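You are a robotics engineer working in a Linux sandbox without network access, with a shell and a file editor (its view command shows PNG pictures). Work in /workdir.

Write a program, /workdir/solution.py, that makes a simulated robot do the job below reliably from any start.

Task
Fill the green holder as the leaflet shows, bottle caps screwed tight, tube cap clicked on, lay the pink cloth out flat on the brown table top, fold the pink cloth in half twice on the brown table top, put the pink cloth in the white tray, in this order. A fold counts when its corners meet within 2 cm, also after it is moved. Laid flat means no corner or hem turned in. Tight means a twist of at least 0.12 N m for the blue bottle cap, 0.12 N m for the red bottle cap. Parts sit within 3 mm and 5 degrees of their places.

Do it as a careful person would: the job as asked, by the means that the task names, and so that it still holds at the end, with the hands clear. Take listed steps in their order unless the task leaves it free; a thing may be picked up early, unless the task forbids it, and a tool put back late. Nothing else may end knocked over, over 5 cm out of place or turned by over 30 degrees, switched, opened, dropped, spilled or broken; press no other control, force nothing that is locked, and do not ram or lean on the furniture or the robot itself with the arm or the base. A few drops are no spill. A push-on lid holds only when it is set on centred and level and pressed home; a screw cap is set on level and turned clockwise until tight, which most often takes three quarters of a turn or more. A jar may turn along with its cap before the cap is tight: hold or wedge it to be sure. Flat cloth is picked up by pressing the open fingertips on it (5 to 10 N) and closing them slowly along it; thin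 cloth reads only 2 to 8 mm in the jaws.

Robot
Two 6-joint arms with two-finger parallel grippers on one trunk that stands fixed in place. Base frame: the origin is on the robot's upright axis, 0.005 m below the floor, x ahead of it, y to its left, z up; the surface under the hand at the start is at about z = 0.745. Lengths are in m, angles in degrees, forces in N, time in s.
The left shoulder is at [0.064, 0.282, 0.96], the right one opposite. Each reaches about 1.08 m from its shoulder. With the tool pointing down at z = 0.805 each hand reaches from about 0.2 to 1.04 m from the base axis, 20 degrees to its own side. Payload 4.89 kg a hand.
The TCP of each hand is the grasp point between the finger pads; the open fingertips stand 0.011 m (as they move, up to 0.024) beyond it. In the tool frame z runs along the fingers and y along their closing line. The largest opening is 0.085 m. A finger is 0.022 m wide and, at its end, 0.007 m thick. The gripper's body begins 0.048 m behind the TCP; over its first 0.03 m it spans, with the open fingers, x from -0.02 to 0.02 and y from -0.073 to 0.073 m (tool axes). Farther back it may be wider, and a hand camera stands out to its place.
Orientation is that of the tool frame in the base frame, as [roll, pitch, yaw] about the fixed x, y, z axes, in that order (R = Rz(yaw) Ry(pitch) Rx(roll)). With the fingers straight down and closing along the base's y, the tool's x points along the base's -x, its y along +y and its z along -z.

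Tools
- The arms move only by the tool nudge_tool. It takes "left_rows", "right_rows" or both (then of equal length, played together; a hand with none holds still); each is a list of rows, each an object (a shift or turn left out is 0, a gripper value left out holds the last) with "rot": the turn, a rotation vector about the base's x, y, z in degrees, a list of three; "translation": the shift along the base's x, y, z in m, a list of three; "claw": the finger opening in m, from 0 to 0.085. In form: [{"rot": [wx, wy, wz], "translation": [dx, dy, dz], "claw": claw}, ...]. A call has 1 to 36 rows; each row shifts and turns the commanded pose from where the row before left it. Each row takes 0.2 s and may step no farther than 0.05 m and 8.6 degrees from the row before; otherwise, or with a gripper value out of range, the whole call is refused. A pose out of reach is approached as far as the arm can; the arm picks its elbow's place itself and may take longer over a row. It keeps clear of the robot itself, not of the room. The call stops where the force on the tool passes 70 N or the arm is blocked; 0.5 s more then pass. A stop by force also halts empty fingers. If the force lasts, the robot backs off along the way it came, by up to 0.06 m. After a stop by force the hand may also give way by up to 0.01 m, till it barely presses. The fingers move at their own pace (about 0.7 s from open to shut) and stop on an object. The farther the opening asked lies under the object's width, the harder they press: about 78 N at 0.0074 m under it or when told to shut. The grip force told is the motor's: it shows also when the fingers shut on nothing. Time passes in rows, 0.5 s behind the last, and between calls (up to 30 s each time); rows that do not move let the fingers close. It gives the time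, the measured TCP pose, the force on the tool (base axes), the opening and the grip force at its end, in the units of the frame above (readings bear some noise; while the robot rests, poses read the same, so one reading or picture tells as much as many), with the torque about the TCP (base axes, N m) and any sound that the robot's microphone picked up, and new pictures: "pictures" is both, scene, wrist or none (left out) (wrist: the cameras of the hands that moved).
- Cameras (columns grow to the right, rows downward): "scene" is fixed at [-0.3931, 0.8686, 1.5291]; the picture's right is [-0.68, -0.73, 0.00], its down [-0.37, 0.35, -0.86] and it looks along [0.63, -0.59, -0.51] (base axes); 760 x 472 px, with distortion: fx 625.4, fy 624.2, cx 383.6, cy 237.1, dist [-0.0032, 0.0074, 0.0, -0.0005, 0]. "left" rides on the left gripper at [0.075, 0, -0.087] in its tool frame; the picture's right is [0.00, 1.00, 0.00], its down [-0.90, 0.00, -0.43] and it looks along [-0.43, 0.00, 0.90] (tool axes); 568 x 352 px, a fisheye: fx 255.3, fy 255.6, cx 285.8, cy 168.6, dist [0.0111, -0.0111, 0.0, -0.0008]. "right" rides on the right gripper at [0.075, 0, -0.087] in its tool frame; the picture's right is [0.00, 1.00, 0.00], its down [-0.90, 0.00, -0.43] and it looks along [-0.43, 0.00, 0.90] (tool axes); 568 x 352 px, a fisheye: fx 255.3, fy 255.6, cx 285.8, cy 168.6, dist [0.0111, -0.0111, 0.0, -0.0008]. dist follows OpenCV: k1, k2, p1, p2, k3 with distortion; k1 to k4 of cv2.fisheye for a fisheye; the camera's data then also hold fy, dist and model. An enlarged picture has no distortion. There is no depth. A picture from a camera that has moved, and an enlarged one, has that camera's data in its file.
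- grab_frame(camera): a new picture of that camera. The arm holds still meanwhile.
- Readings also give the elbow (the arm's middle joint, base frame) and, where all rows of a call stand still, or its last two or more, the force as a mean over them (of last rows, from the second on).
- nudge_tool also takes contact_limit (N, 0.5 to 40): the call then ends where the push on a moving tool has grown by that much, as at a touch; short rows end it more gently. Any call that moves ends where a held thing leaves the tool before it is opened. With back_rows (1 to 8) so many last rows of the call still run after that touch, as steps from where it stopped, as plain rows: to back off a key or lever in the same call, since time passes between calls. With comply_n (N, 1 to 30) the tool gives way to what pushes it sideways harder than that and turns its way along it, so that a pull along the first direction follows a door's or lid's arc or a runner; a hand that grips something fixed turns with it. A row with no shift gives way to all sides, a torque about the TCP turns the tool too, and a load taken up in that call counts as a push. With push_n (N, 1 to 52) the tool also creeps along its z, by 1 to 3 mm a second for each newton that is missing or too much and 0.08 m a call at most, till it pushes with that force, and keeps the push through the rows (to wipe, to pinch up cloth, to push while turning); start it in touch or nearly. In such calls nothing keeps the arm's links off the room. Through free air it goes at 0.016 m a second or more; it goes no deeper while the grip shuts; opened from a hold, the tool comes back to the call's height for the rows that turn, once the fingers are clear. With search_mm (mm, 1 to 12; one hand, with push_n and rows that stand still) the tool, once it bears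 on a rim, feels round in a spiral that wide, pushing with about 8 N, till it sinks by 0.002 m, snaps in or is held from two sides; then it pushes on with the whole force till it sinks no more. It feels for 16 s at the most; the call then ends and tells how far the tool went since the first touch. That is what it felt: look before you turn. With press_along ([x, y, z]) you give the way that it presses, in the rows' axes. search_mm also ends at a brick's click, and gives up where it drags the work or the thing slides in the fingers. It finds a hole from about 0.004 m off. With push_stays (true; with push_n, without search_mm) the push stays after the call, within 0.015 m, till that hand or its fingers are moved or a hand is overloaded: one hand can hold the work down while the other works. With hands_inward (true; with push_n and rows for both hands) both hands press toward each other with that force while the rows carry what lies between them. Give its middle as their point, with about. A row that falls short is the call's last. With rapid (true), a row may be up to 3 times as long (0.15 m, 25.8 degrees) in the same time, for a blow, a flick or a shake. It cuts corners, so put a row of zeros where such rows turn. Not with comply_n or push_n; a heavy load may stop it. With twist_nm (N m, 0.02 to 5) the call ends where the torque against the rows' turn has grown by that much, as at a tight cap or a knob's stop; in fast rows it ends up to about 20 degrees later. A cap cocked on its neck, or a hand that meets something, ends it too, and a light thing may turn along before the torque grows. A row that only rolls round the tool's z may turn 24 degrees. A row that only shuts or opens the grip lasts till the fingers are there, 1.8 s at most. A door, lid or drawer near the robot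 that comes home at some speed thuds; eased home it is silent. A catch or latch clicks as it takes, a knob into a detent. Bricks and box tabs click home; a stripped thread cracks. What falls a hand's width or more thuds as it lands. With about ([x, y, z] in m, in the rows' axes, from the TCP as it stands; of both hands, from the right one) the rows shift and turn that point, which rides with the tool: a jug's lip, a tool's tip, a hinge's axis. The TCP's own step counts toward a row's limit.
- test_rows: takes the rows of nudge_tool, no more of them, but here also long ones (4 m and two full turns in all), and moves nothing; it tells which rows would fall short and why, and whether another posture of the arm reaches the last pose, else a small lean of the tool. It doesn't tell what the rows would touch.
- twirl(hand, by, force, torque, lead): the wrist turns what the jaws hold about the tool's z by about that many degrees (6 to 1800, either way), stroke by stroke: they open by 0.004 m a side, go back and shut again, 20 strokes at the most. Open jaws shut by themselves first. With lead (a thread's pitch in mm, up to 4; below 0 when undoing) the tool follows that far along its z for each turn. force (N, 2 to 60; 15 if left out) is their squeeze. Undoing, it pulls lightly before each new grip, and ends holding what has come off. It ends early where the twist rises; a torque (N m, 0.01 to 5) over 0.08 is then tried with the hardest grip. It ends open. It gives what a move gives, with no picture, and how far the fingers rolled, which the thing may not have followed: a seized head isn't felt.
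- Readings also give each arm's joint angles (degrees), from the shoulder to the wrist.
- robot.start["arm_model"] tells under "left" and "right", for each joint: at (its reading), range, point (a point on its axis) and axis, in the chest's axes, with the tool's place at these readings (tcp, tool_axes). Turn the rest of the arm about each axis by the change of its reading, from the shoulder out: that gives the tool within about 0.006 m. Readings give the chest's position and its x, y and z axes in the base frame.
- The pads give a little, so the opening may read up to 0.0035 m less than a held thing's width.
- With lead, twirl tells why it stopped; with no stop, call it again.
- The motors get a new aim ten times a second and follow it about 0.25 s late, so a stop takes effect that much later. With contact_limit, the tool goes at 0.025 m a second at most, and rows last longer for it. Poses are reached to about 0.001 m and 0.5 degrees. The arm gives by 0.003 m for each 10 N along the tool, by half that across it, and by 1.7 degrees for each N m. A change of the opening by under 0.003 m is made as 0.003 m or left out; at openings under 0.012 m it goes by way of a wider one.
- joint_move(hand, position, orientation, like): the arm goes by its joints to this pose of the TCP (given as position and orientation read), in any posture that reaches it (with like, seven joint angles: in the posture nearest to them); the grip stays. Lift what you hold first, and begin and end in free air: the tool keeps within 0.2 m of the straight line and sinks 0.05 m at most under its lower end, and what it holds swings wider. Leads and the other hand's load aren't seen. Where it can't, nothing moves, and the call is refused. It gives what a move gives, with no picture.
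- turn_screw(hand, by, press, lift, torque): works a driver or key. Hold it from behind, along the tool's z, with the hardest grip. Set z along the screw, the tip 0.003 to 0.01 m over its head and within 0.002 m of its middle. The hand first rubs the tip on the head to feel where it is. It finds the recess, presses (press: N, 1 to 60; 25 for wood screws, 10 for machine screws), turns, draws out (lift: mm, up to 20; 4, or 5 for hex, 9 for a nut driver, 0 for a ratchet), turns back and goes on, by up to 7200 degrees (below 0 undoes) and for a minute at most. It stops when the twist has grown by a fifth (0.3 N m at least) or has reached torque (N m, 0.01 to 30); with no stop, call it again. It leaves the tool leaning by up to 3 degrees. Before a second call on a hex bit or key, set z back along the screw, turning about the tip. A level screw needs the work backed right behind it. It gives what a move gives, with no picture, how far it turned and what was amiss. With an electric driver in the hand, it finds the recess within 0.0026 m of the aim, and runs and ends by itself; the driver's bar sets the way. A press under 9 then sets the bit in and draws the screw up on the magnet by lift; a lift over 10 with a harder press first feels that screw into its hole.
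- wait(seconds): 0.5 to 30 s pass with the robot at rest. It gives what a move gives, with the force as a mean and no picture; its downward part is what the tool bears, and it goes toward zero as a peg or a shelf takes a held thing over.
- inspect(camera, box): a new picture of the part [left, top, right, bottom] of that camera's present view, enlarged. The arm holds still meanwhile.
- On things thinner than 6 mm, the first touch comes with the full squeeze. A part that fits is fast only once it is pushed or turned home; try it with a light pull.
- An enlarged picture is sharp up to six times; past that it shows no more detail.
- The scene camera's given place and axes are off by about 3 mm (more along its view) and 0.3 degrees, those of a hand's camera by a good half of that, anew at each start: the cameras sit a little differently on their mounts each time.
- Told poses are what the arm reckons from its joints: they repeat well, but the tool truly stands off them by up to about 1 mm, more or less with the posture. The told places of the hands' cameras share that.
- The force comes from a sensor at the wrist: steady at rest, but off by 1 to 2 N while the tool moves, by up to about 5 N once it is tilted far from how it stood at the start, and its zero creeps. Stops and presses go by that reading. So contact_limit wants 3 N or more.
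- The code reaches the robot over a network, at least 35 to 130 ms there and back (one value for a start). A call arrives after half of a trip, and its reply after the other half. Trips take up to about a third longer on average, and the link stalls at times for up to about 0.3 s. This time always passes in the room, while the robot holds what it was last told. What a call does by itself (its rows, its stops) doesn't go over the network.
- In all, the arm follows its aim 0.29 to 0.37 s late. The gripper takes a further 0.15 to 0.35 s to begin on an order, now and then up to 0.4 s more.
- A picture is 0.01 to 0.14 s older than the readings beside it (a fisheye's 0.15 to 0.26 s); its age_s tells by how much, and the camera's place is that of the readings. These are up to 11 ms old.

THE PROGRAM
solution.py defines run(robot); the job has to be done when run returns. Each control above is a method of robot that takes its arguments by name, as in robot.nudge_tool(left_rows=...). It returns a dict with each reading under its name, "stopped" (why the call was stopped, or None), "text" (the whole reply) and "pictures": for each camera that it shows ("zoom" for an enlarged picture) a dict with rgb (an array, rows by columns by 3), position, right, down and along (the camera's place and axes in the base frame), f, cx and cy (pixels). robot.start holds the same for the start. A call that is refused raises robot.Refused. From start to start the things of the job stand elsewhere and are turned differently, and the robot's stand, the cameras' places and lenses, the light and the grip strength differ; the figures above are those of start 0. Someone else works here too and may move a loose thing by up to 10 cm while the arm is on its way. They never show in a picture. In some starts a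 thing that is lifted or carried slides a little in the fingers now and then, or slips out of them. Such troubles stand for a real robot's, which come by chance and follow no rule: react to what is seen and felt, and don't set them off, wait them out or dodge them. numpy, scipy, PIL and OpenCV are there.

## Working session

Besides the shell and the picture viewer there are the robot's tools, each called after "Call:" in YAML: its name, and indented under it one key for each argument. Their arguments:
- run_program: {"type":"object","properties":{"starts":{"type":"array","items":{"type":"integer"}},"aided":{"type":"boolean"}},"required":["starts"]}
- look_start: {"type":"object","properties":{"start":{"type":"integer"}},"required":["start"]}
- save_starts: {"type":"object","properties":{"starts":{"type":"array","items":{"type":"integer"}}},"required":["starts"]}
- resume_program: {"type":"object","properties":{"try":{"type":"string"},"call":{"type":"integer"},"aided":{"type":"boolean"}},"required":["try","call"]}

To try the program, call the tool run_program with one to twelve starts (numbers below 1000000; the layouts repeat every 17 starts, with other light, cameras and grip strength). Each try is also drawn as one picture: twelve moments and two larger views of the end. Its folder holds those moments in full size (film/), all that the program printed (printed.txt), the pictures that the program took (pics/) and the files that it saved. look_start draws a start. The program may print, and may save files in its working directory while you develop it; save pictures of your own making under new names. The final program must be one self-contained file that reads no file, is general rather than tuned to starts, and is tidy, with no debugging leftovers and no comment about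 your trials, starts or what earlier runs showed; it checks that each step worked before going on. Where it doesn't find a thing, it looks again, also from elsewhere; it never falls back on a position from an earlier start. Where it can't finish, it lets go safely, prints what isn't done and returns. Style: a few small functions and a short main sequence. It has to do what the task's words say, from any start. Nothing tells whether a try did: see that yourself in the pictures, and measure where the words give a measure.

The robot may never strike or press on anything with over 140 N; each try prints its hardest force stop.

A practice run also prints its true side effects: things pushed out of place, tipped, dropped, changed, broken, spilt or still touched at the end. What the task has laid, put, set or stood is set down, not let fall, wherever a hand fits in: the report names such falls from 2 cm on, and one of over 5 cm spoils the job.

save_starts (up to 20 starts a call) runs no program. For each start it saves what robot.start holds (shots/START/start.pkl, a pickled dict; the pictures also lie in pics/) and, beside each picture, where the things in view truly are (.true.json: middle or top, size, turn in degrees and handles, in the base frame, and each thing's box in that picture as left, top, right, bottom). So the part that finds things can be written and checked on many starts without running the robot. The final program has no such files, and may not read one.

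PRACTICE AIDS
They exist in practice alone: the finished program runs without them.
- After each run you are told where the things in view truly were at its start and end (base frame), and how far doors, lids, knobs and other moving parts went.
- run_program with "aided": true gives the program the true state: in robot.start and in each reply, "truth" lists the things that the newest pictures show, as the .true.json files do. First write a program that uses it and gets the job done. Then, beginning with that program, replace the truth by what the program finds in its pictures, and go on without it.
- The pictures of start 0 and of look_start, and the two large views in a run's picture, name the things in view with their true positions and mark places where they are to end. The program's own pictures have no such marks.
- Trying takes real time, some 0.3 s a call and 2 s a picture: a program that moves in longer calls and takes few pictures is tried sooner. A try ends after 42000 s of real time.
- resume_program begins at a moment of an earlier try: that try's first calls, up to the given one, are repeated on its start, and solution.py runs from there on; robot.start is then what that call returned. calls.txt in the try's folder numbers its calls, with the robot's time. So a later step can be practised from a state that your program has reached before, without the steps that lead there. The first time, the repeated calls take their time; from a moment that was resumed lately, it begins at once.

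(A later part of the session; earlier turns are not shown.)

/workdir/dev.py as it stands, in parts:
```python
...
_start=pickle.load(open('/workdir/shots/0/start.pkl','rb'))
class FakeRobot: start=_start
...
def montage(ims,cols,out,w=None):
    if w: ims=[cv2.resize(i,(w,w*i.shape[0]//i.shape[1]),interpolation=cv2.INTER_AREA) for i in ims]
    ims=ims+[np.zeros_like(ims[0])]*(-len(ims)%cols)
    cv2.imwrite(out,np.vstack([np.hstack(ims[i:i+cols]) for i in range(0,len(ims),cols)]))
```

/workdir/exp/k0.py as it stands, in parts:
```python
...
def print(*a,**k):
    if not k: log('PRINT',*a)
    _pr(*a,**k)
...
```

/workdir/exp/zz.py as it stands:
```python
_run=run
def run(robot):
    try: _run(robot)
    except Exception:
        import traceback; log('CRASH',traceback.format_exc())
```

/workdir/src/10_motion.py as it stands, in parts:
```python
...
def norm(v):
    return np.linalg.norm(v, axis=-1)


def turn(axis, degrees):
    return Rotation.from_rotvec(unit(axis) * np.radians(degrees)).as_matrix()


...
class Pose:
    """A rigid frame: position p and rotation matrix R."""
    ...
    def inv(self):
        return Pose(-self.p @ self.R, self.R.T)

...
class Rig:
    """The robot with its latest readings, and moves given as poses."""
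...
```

View /workdir/runs/042_start0/film.png

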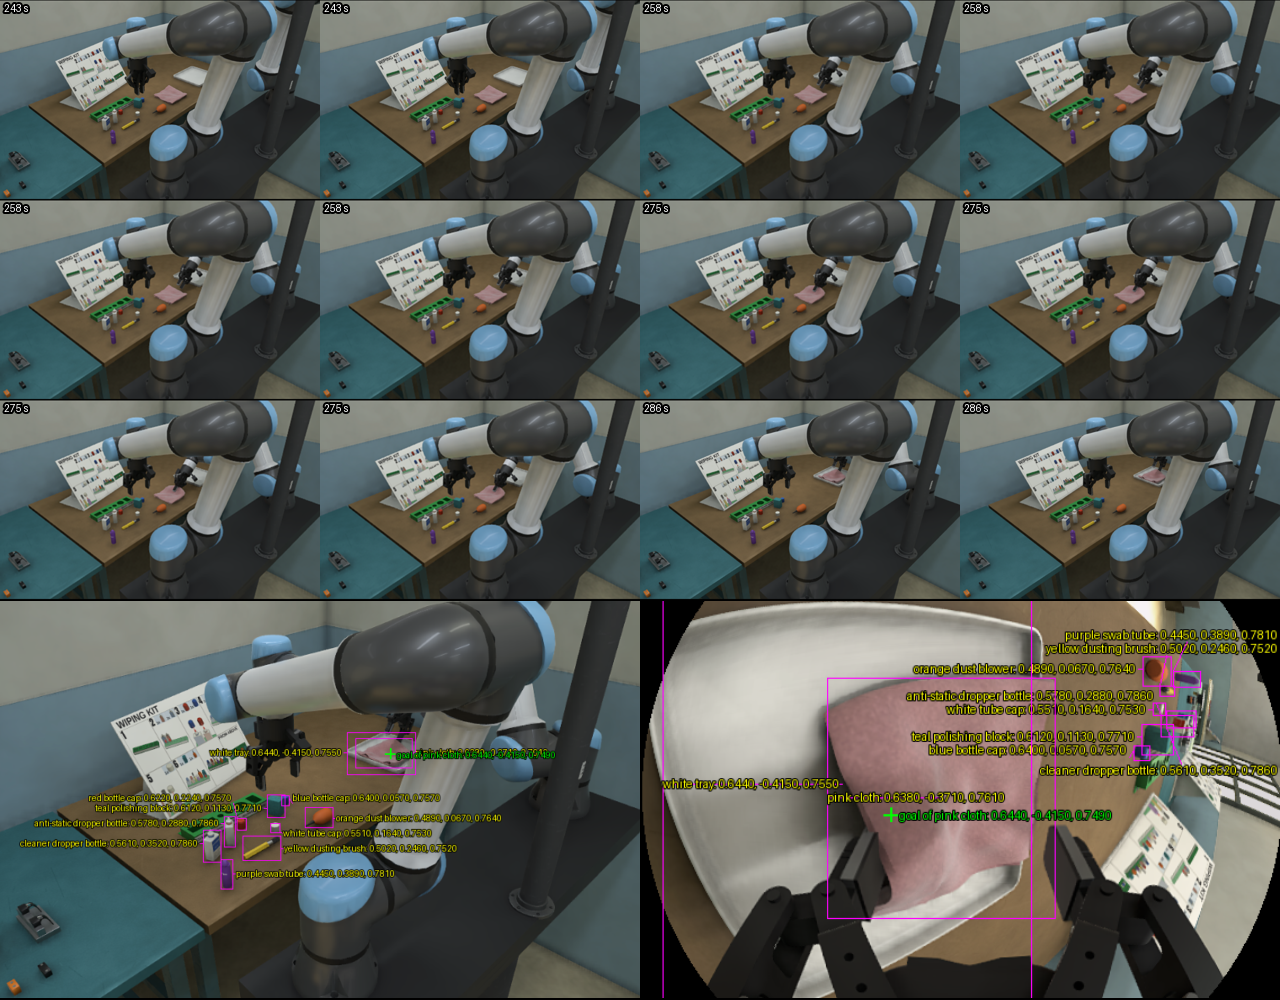

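```bash
cd /workdir; grep -E -B1 "leant" runs/018_start12/log.txt | head -4 | cut -c1-420; python3 - <<'EOF'
from dev import *
import json
rig=Rig(FakeRobot); chest=np.array(_start['chest position']) if False else np.array([0,0,0.96])
def fk(h,q):
    m=FakeRobot.start['arm_model'][h]; P=[np.array(p)+chest for p in m['point']]+[np.array(m['tcp'])+chest]; A=[np.array(a) for a in m['axis']]
    for i in range(7):
        if norm(A[i])<.5: continue
        R=turn(A[i],q[i]-m['at'][i]); P[i+1:]=[P[i]+R@(p-P[i]) for p in P[i+1:]]; A[i+1:]=[R@a for a in A[i+1:]]
    return np.array(P)
T=Pose([0.7647,-0.0732,0.745],turn(Z,5)); P=fk('right',[-26.9, 32.9, 0.0, 101.1, 108.6, 57.8, -40.5]); print(P[3:]); print(T.inv()(P))
ims=[cv2.imread(glob.glob(f'shots/{s}/pics/*scene*.png')[0]) for s in range(16)]
montage(ims,4,'m.png',400)
EOF
```

```text
[104]     t=277.4 w=302 nudge  l:[0.7918, 0.263, 0.8483] [179.1, 66.7, -132.5] F[-2.1, 0.7, -1.1] T[-0.03, -0.16, -0.26] w0.016 g30.8 
[105]     t=281.5 w=306 nudge  l:[0.7969, 0.267, 0.8389] [179.1, 60.2, -132.2] F[-1.3, -0.1, -2.0] T[0.11, -0.23, -0.09] w0.016 g30.5 ['the left forearm leant on something, up to 11 N']
[[ 0.2691 -0.5183  1.3168]
 [ 0.5205 -0.6457  1.0445]
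 [ 0.578  -0.5325  1.0445]
 [ 0.6502 -0.5094  0.9251]
 [ 0.6384 -0.4186  0.8166]]
[[-0.7322 -0.2841  0.215 ]
 [-0.6593 -0.167   0.215 ]
 [-0.6593 -0.167   0.215 ]
 [-0.5325 -0.4002  0.5718]
 [-0.2932 -0.549   0.2995]
 [-0.2261 -0.4413  0.2995]
 [-0.152  -0.4246  0.1801]
 [-0.1559 -0.3331  0.0716]]
```

View /workdir/m.png

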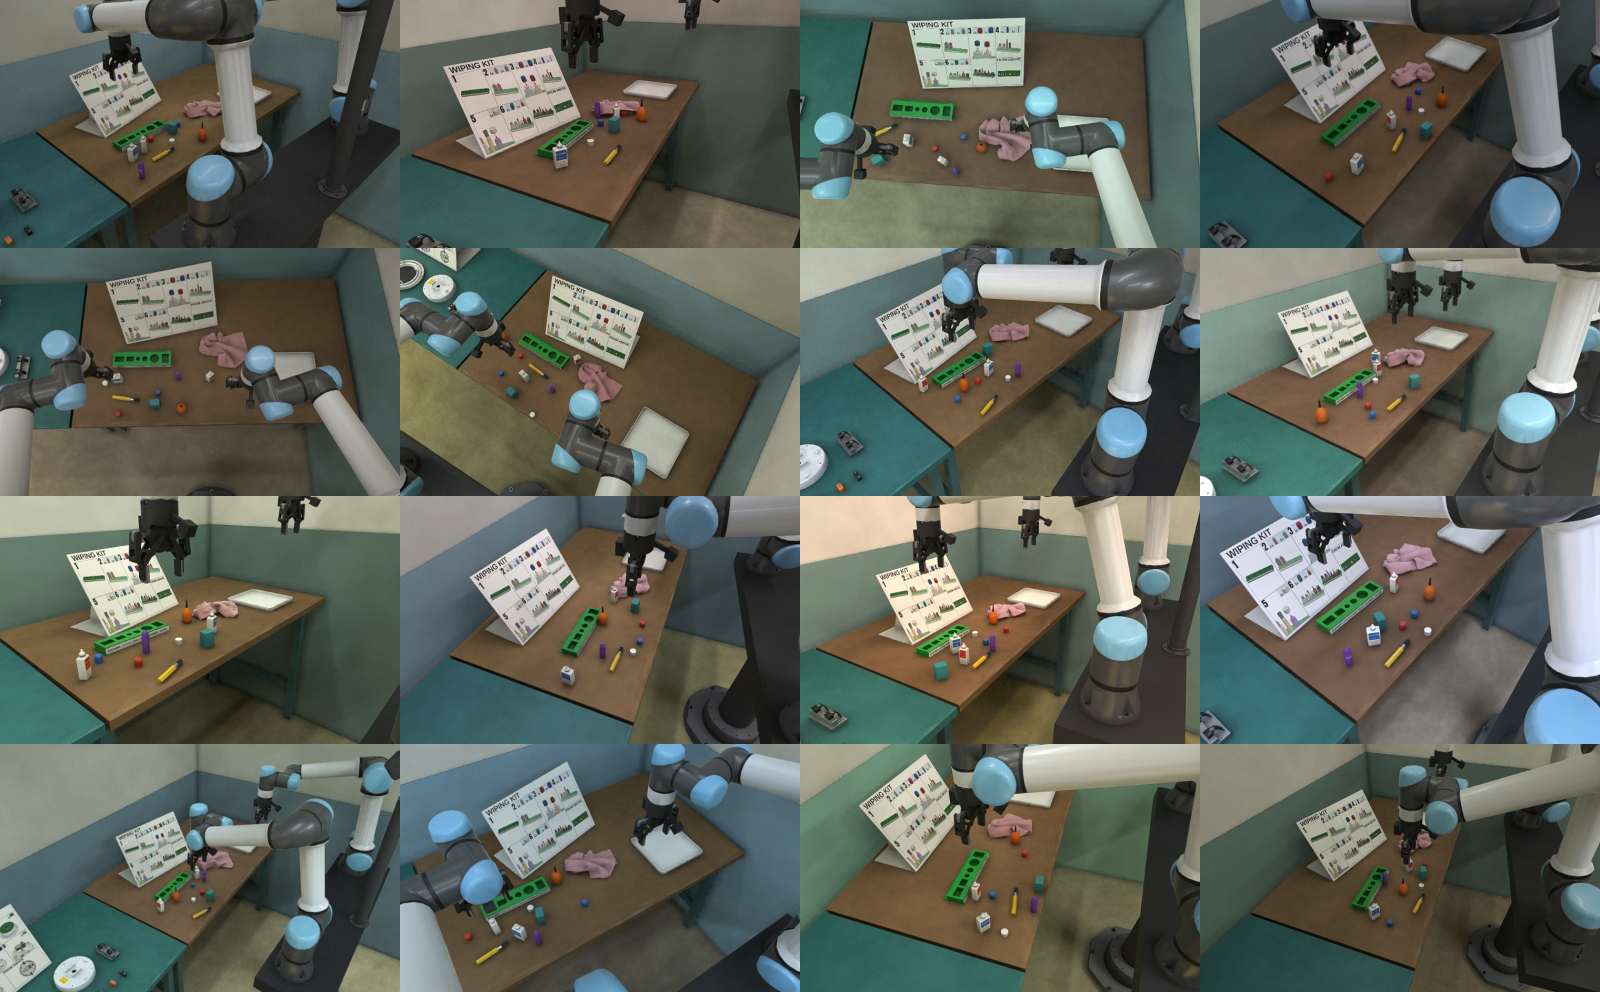

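```bash
cd /workdir && wc -l src/*.py exp/*.py && cat b.sh lg.sh
```

```text
   221 src/10_motion.py
    99 src/20_vision.py
   144 src/30_fit.py
   214 src/40_scene.py
   340 src/50_kit.py
    89 src/60_cloth.py
   248 src/70_spread.py
    76 src/80_fold.py
    38 exp/c0.py
    38 exp/cl.py
    49 exp/dbg.py
    23 exp/e1.py
    18 exp/e2.py
    30 exp/e3.py
    20 exp/e4.py
    24 exp/e5.py
    21 exp/e6.py
    19 exp/e7.py
     9 exp/e8.py
     4 exp/f1.py
    11 exp/f2.py
    14 exp/f3.py
    11 exp/f4.py
    17 exp/f5.py
    18 exp/f6.py
    15 exp/f7.py
    19 exp/fx.py
    46 exp/k0.py
    84 exp/lib0.py
     9 exp/res.py
     5 exp/zz.py
  1973 total
#!/bin/bash
cd /workdir; cat src/*.py exp/dbg.py "$@" exp/zz.py > solution.py; python3 -m py_compile solution.py; date
#!/bin/bash
# lg.sh run [pattern] : log lines without plain calls
grep -vE '^\[[0-9]+\]     t=' runs/$1/log.txt | cut -c1-${2:-260}
```

```bash
cd /workdir && cat src/00*.py src/10_motion.py src/20_vision.py
```

```text
"""Fill the wiping-kit holder, then spread the pink cloth, fold it twice and lay it in the tray."""
import functools
import itertools
from dataclasses import dataclass

import cv2
import numpy as np
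from scipy import ndimage
from scipy.optimize import least_squares
from scipy.spatial import ConvexHull, KDTree
from scipy.spatial.transform import Rotation

HANDS = ("left", "right")
X, Y, Z = np.eye(3)
DOWN = np.diag([-1.0, 1.0, -1.0])
OPEN = 0.085


class Trouble(Exception):
    """A step did not work out."""


# ---------------------------------------------------------------- geometry

def unit(v):
    v = np.asarray(v, float)
    return v / np.maximum(np.linalg.norm(v, axis=-1, keepdims=True), 1e-12)


def norm(v):
    return np.linalg.norm(v, axis=-1)


def turn(axis, degrees):
    return Rotation.from_rotvec(unit(axis) * np.radians(degrees)).as_matrix()


def rotvec(matrix):
    return Rotation.from_matrix(matrix).as_rotvec(degrees=True)


def heading(v):
    return np.degrees(np.arctan2(v[1], v[0]))


def level(degrees):
    return np.array([np.cos(np.radians(degrees)), np.sin(np.radians(degrees)), 0.0])


def wrap(degrees, period=360):
    return (degrees + period / 2) % period - period / 2


def at_height(point, z):
    return np.array([point[0], point[1], z])


class Pose:
    """A rigid frame: position p and rotation matrix R."""

    def __init__(self, p=(0, 0, 0), R=None):
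        self.p = np.array(p, float)
        self.R = np.eye(3) if R is None else np.array(R, float)

    def __matmul__(self, other):
        return Pose(self(other.p), self.R @ other.R)

    def __call__(self, points):
        return np.asarray(points, float) @ self.R.T + self.p

    def inv(self):
        return Pose(-self.p @ self.R, self.R.T)

    def shifted(self, by):
        return Pose(self.p + by, self.R)

    def varied(self, step):
        """Shifted by step[:3] and turned about its origin by the rotation vector step[3:]."""
        return Pose(self.p + step[:3], Rotation.from_rotvec(step[3:]).as_matrix() @ self.R)

    def toward(self, other, share):
        spin = Rotation.from_matrix(other.R @ self.R.T).as_rotvec()
        return self.varied(np.r_[other.p - self.p, spin] * share)


def hand_down(point, camera_side, lean=0.0):
    """Fingers down at a point, the camera toward a heading; lean tips the wrist away from the camera."""
    return Pose(point, turn(Z, camera_side + 180) @ turn(Y, lean) @ DOWN)


# ---------------------------------------------------------------- arms

class Arm:
    """Closed-form reach and wrist roll of one arm, with the elbow up."""

    def __init__(self, model, chest):
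        points, axes = np.array(model["point"]) + chest, np.array(model["axis"])
        gap = lambda a, b, axis: norm(np.cross(b - a, unit(axis)))
        self.base = at_height(points[0], points[1][2])
        self.longest = gap(points[1], points[3], axes[1]) + gap(points[3], points[4], axes[1])
        self.offset = (points[5] - self.base) @ unit(axes[1])
        self.wrist = gap(points[5], points[6], axes[6])
        self.flange = gap(points[5], model["tcp"] + chest, axes[5])

    def wrist_axis(self, p, along):
        centre = p - self.flange * along - self.base
        out = heading(centre) - np.degrees(np.arcsin(np.clip(self.offset / norm(centre[:2]), -1, 1)))
        axis = np.cross(along, level(out + 90))
        knuckle = centre - self.wrist * unit(axis)
        return axis, np.hypot(knuckle @ level(out), knuckle[2])

    def roll(self, pose):
        back = -self.wrist_axis(pose.p, pose.R[:, 2])[0]
        return np.degrees(np.arctan2(np.cross(back, pose.R[:, 0]) @ pose.R[:, 2], back @ pose.R[:, 0]))

    def reaches(self, pose, spare=0.006):
        axis, span = self.wrist_axis(pose.p, pose.R[:, 2])
        return 0.25 < span < self.longest - spare and norm(axis) > 0.35 and abs(self.roll(pose)) < 171

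    def within_reach(self, pose):
        """The pose, drawn toward the arm's base if it lies too far out."""
        for _ in range(3):
            excess = self.wrist_axis(pose.p, pose.R[:, 2])[1] - self.longest + 0.004
            if excess > 0:
                pose = pose.shifted(unit(at_height(self.base - pose.p, 0)) * excess)
        return pose

    def between(self, start, end, share):
        """A pose on the way from start to end that keeps the wrist roll inside its range."""
        p = start.p + (end.p - start.p) * share
        along = unit(start.R[:, 2] * (1 - share) + end.R[:, 2] * share)
        roll = self.roll(start) * (1 - share) + self.roll(end) * share
        x = turn(along, roll) @ -unit(self.wrist_axis(p, along)[0])
        return Pose(p, np.c_[x, np.cross(along, x), along])


def resample(paths, step, degrees):
    """Spread rows evenly over dense paths (one per hand), so that no row is longer than asked."""
    lengths = [[max(norm(b.p - a.p) / step, norm(rotvec(b.R @ a.R.T)) / degrees)
                for a, b in zip(path, path[1:])] for path in paths.values()]
    run = np.r_[0, np.cumsum(np.max(lengths, axis=0) + 1e-9)]
    marks = np.interp(np.linspace(0, run[-1], int(np.ceil(run[-1])) + 1), run, np.arange(len(run)))
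    index = np.minimum(marks.astype(int), len(run) - 2)
    return {hand: [path[i].toward(path[i + 1], mark - i) for i, mark in zip(index, marks)]
            for hand, path in paths.items()}


def rows_along(path):
    return [{"translation": (b.p - a.p).tolist(), "rot": rotvec(b.R @ a.R.T).tolist()} for a, b in zip(path, path[1:])]


class Rig:
    """The robot with its latest readings, and moves given as poses."""

    def __init__(self, robot):
        self.robot = robot
        self.reading = dict(robot.start)
        chest = np.array(robot.start["chest position"])
        self.arm = {hand: Arm(robot.start["arm_model"][hand], chest) for hand in HANDS}
        self.mount, self.browns, self.heard = {hand: Pose() for hand in HANDS}, {}, ""

    def call(self, control, **arguments):
        reply = getattr(self.robot, control)(**arguments)
        self.reading.update(reply)
        self.heard += str(reply.get("heard", ""))
        return reply

    def pose(self, hand):
        angles = self.reading[hand + "_orientation"]
        return Pose(self.reading[hand + "_position"], Rotation.from_euler("xyz", angles, degrees=True).as_matrix())

    def width(self, hand):
        return self.reading[hand + "_gripper_width"]

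    def force(self, hand):
        return np.array(self.reading[hand + "_wrist_force"])

    def rows(self, rows, **options):
        """Play rows for one or both hands; tells why they were stopped, or None."""
        for first in range(0, max(map(len, rows.values())), 36):
            part = {hand + "_rows": each[first:first + 36] for hand, each in rows.items()}
            reply = self.call("nudge_tool", **part, **options)
            if reply["stopped"] or "out of reach" in reply["text"]:
                return reply["stopped"] or "out of reach"
        return None

    def follow(self, paths, step=0.045, degrees=8.0, claw=None, rest=0, **options):
        """Run the hands together through dense lists of poses, from where they stand."""
        paths = resample({hand: [self.pose(hand)] + list(path) for hand, path in paths.items()}, step, degrees)
        rows = {hand: rows_along([start, *map(self.arm[hand].within_reach, way)]) + [{}] * rest
                for hand, (start, *way) in paths.items()}
        if claw is not None:
            for each in rows.values():
                each[0]["claw"] = float(min(claw, OPEN))
        return self.rows(rows, **options)

    def route(self, hand, *stops):
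        legs = zip((self.pose(hand),) + stops, stops)
        return [self.arm[hand].between(a, b, share) for a, b in legs for share in np.linspace(0, 1, 13)[1:]]

    def move(self, hand, *stops, **options):
        return self.follow({hand: self.route(hand, *stops)}, **options)

    def move_both(self, stops, **options):
        return self.follow({hand: self.route(hand, *each) for hand, each in stops.items()}, **options)

    def shift(self, hand, by, **options):
        return self.follow({hand: [self.pose(hand).shifted(by)]}, **options)

    def can_move(self, stops):
        """Whether the arms would get through the poses, with arms and hands clear of each other."""
        routes = {hand: self.route(hand, *each) for hand, each in stops.items()}
        pairs = zip(*(routes.get(hand, itertools.repeat(self.pose(hand))) for hand in HANDS))
        if min(hand_gap(left.inv() @ right) for left, right in pairs) < 0.006:
            return False
        skip = 4 if max(map(len, stops.values())) <= 12 else 6
        rows = {hand + "_rows": rows_along(([self.pose(hand)] + route)[::skip]) for hand, route in routes.items()}
        return "fall short" not in self.robot.test_rows(**rows)["text"]

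    def grip(self, hands, width, **options):
        return self.rows({hand: [{"claw": float(np.clip(width, 0, OPEN))}] for hand in hands}, **options)


# ---------------------------------------------------------------- pictures

# Hues as (log red/green, log blue/green), counted from the hue of the brown table top; shade deepens them.
HUES = {"brown": [(0, 0), (-0.04, 0.06)], "white": [(-0.22, 0.24), (-0.17, 0.13), (-0.28, 0.08)],
        "pink": [(0.03, 0.32), (0.1, 0.23)], "yellow": [(-0.06, -0.55), (0, -1.1)], "orange": [(0.48, -0.62), (0.5, -1.0)],
        "red": [(0.5, 0.2), (0.85, -0.15), (0.92, -0.55)], "purple": [(0.08, 0.7), (0.33, 1.05)],
        "blue": [(-0.52, 0.65), (-0.7, 0.85)], "teal": [(-0.83, 0.28)], "green": [(-0.55, -0.05), (-0.95, -0.3)]}
COLOURS = list(HUES) + ["black"]
CAMERA = Pose([0.075, 0, -0.087], np.c_[Y, unit([-0.9026, 0, -0.4305]), unit([-0.4305, 0, 0.9026])])
FREE_VIEW = 17.0


class View:
    """An enlarged (distortion-free) picture of a hand camera, with the colour of each pixel."""

    def __init__(self, rig, hand, picture):
        self.mount, self.hand = rig.mount, hand
        self.tool, self.opening = rig.pose(hand), rig.width(hand)
        axes = np.c_[picture["right"], picture["down"], picture["along"]]
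        self.told = Pose(picture["position"], Rotation.from_matrix(axes).as_matrix())
        self.f, self.middle = picture["f"], np.array([picture["cx"], picture["cy"]])
        self.rgb = np.asarray(picture["rgb"], np.float32)
        self.shape = self.rgb.shape[:2]
        self.hidden = shadow(self, self.tool, fingers(self.opening))
        self.classify(rig.browns)

    @property
    def camera(self):
        return self.told @ self.mount[self.hand]

    def classify(self, browns):
        logs = np.log(cv2.GaussianBlur(self.rgb, (0, 0), 1.0) + 4)
        tones = np.dstack([logs[..., [0, 2]] - logs[..., [1]], logs.mean(axis=2)])
        some = tones[::4, ::4][self.hidden[::4, ::4] == 0]
        brown = browns.get(self.hand, np.array([0.2, -0.28, 4.5]))
        for reach in (0.1, 0.08) if self.hand in browns else (0.2, 0.14, 0.1, 0.08):
            near = (norm(some[:, :2] - brown[:2]) < reach) & (some[:, 2] > 3.7)
            if near.mean() > 0.06:
                brown = np.median(some[near], axis=0)
        if near.mean() > 0.35:
            browns[self.hand] = brown
        self.hue, self.light = np.float32(tones - brown)[..., :2], tones[..., 2] - brown[2]
        gaps = [np.min([norm(self.hue - np.float32(hue)) for hue in hues], axis=0) for hues in HUES.values()]
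        self.colours = np.argmin(gaps, axis=0)
        dark = self.light < np.where(self.mask("white"), -0.55, -1.0)
        self.colours[dark & self.mask("brown", "white", "pink")] = COLOURS.index("black")

    def mask(self, *names):
        return np.isin(self.colours, [COLOURS.index(name) for name in names])

    def pixels(self, points):
        local = self.camera.inv()(points)
        return local[..., :2] / np.maximum(local[..., 2:], 1e-3) * self.f + self.middle

    def on_plane(self, pixels, z):
        camera = self.camera
        rays = np.c_[(np.reshape(pixels, (-1, 2)) - self.middle) / self.f, np.ones(np.size(pixels) // 2)] @ camera.R.T
        return camera.p + rays * (z - camera.p[2]) / np.minimum(rays[:, 2:], -0.02)

    def holds(self, pixels, margin=2):
        return np.all((pixels >= margin) & (pixels < np.array(self.shape[::-1]) - 1 - margin), axis=-1)


def picture(rig, hand, points):
    """An enlarged picture that takes in the given points, as far as the camera sees them."""
    lens = rig.robot.start["pictures"][hand]
    local = (rig.pose(hand) @ CAMERA).inv()(points)
    angle = np.minimum(np.arctan2(norm(local[:, :2]), local[:, 2]), 1.0)
    spots = unit(local[:, :2]) * angle[:, None] * lens["f"] + [lens["cx"], lens["cy"]]
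    size = np.array(lens["rgb"].shape[1::-1])
    low = np.clip(spots.min(axis=0), 0, size - 60)
    high = np.clip(spots.max(axis=0), low + 60, size)
    reply = rig.call("inspect", camera=hand, box=[int(v) for v in (*low, *high)])
    return View(rig, hand, reply["pictures"]["zoom"])


def ring(centre, radius):
    return np.array([centre + radius * level(angle) for angle in range(0, 360, 30)])


def viewpoint(arm, target, height, side=180.0):
    """A reachable hand pose whose camera sees the target, clear of the fingers, from about overhead."""
    for back in np.arange(0, 0.6, 0.02):
        eye = target + height * Z + back * unit(at_height(arm.base - target, 0))
        along = unit(target - eye)
        right = unit(np.cross(along, level(side)))
        pose = Pose(eye, turn(right, -FREE_VIEW) @ np.c_[right, np.cross(along, right), along]) @ CAMERA.inv()
        if arm.reaches(pose):
            return pose
    raise Trouble("a place to look at is out of reach")


def outlines(mask, least):
    """Outer contours of the mask's patches of at least so many pixels, the largest first."""
    found = cv2.findContours(mask.astype(np.uint8), cv2.RETR_EXTERNAL, cv2.CHAIN_APPROX_NONE)[0]
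    found = sorted(found, key=cv2.contourArea, reverse=True)
    return [each[:, 0].astype(float) for each in found if cv2.contourArea(each) >= least]cat: 'src/00*.py': No such file or directory
```

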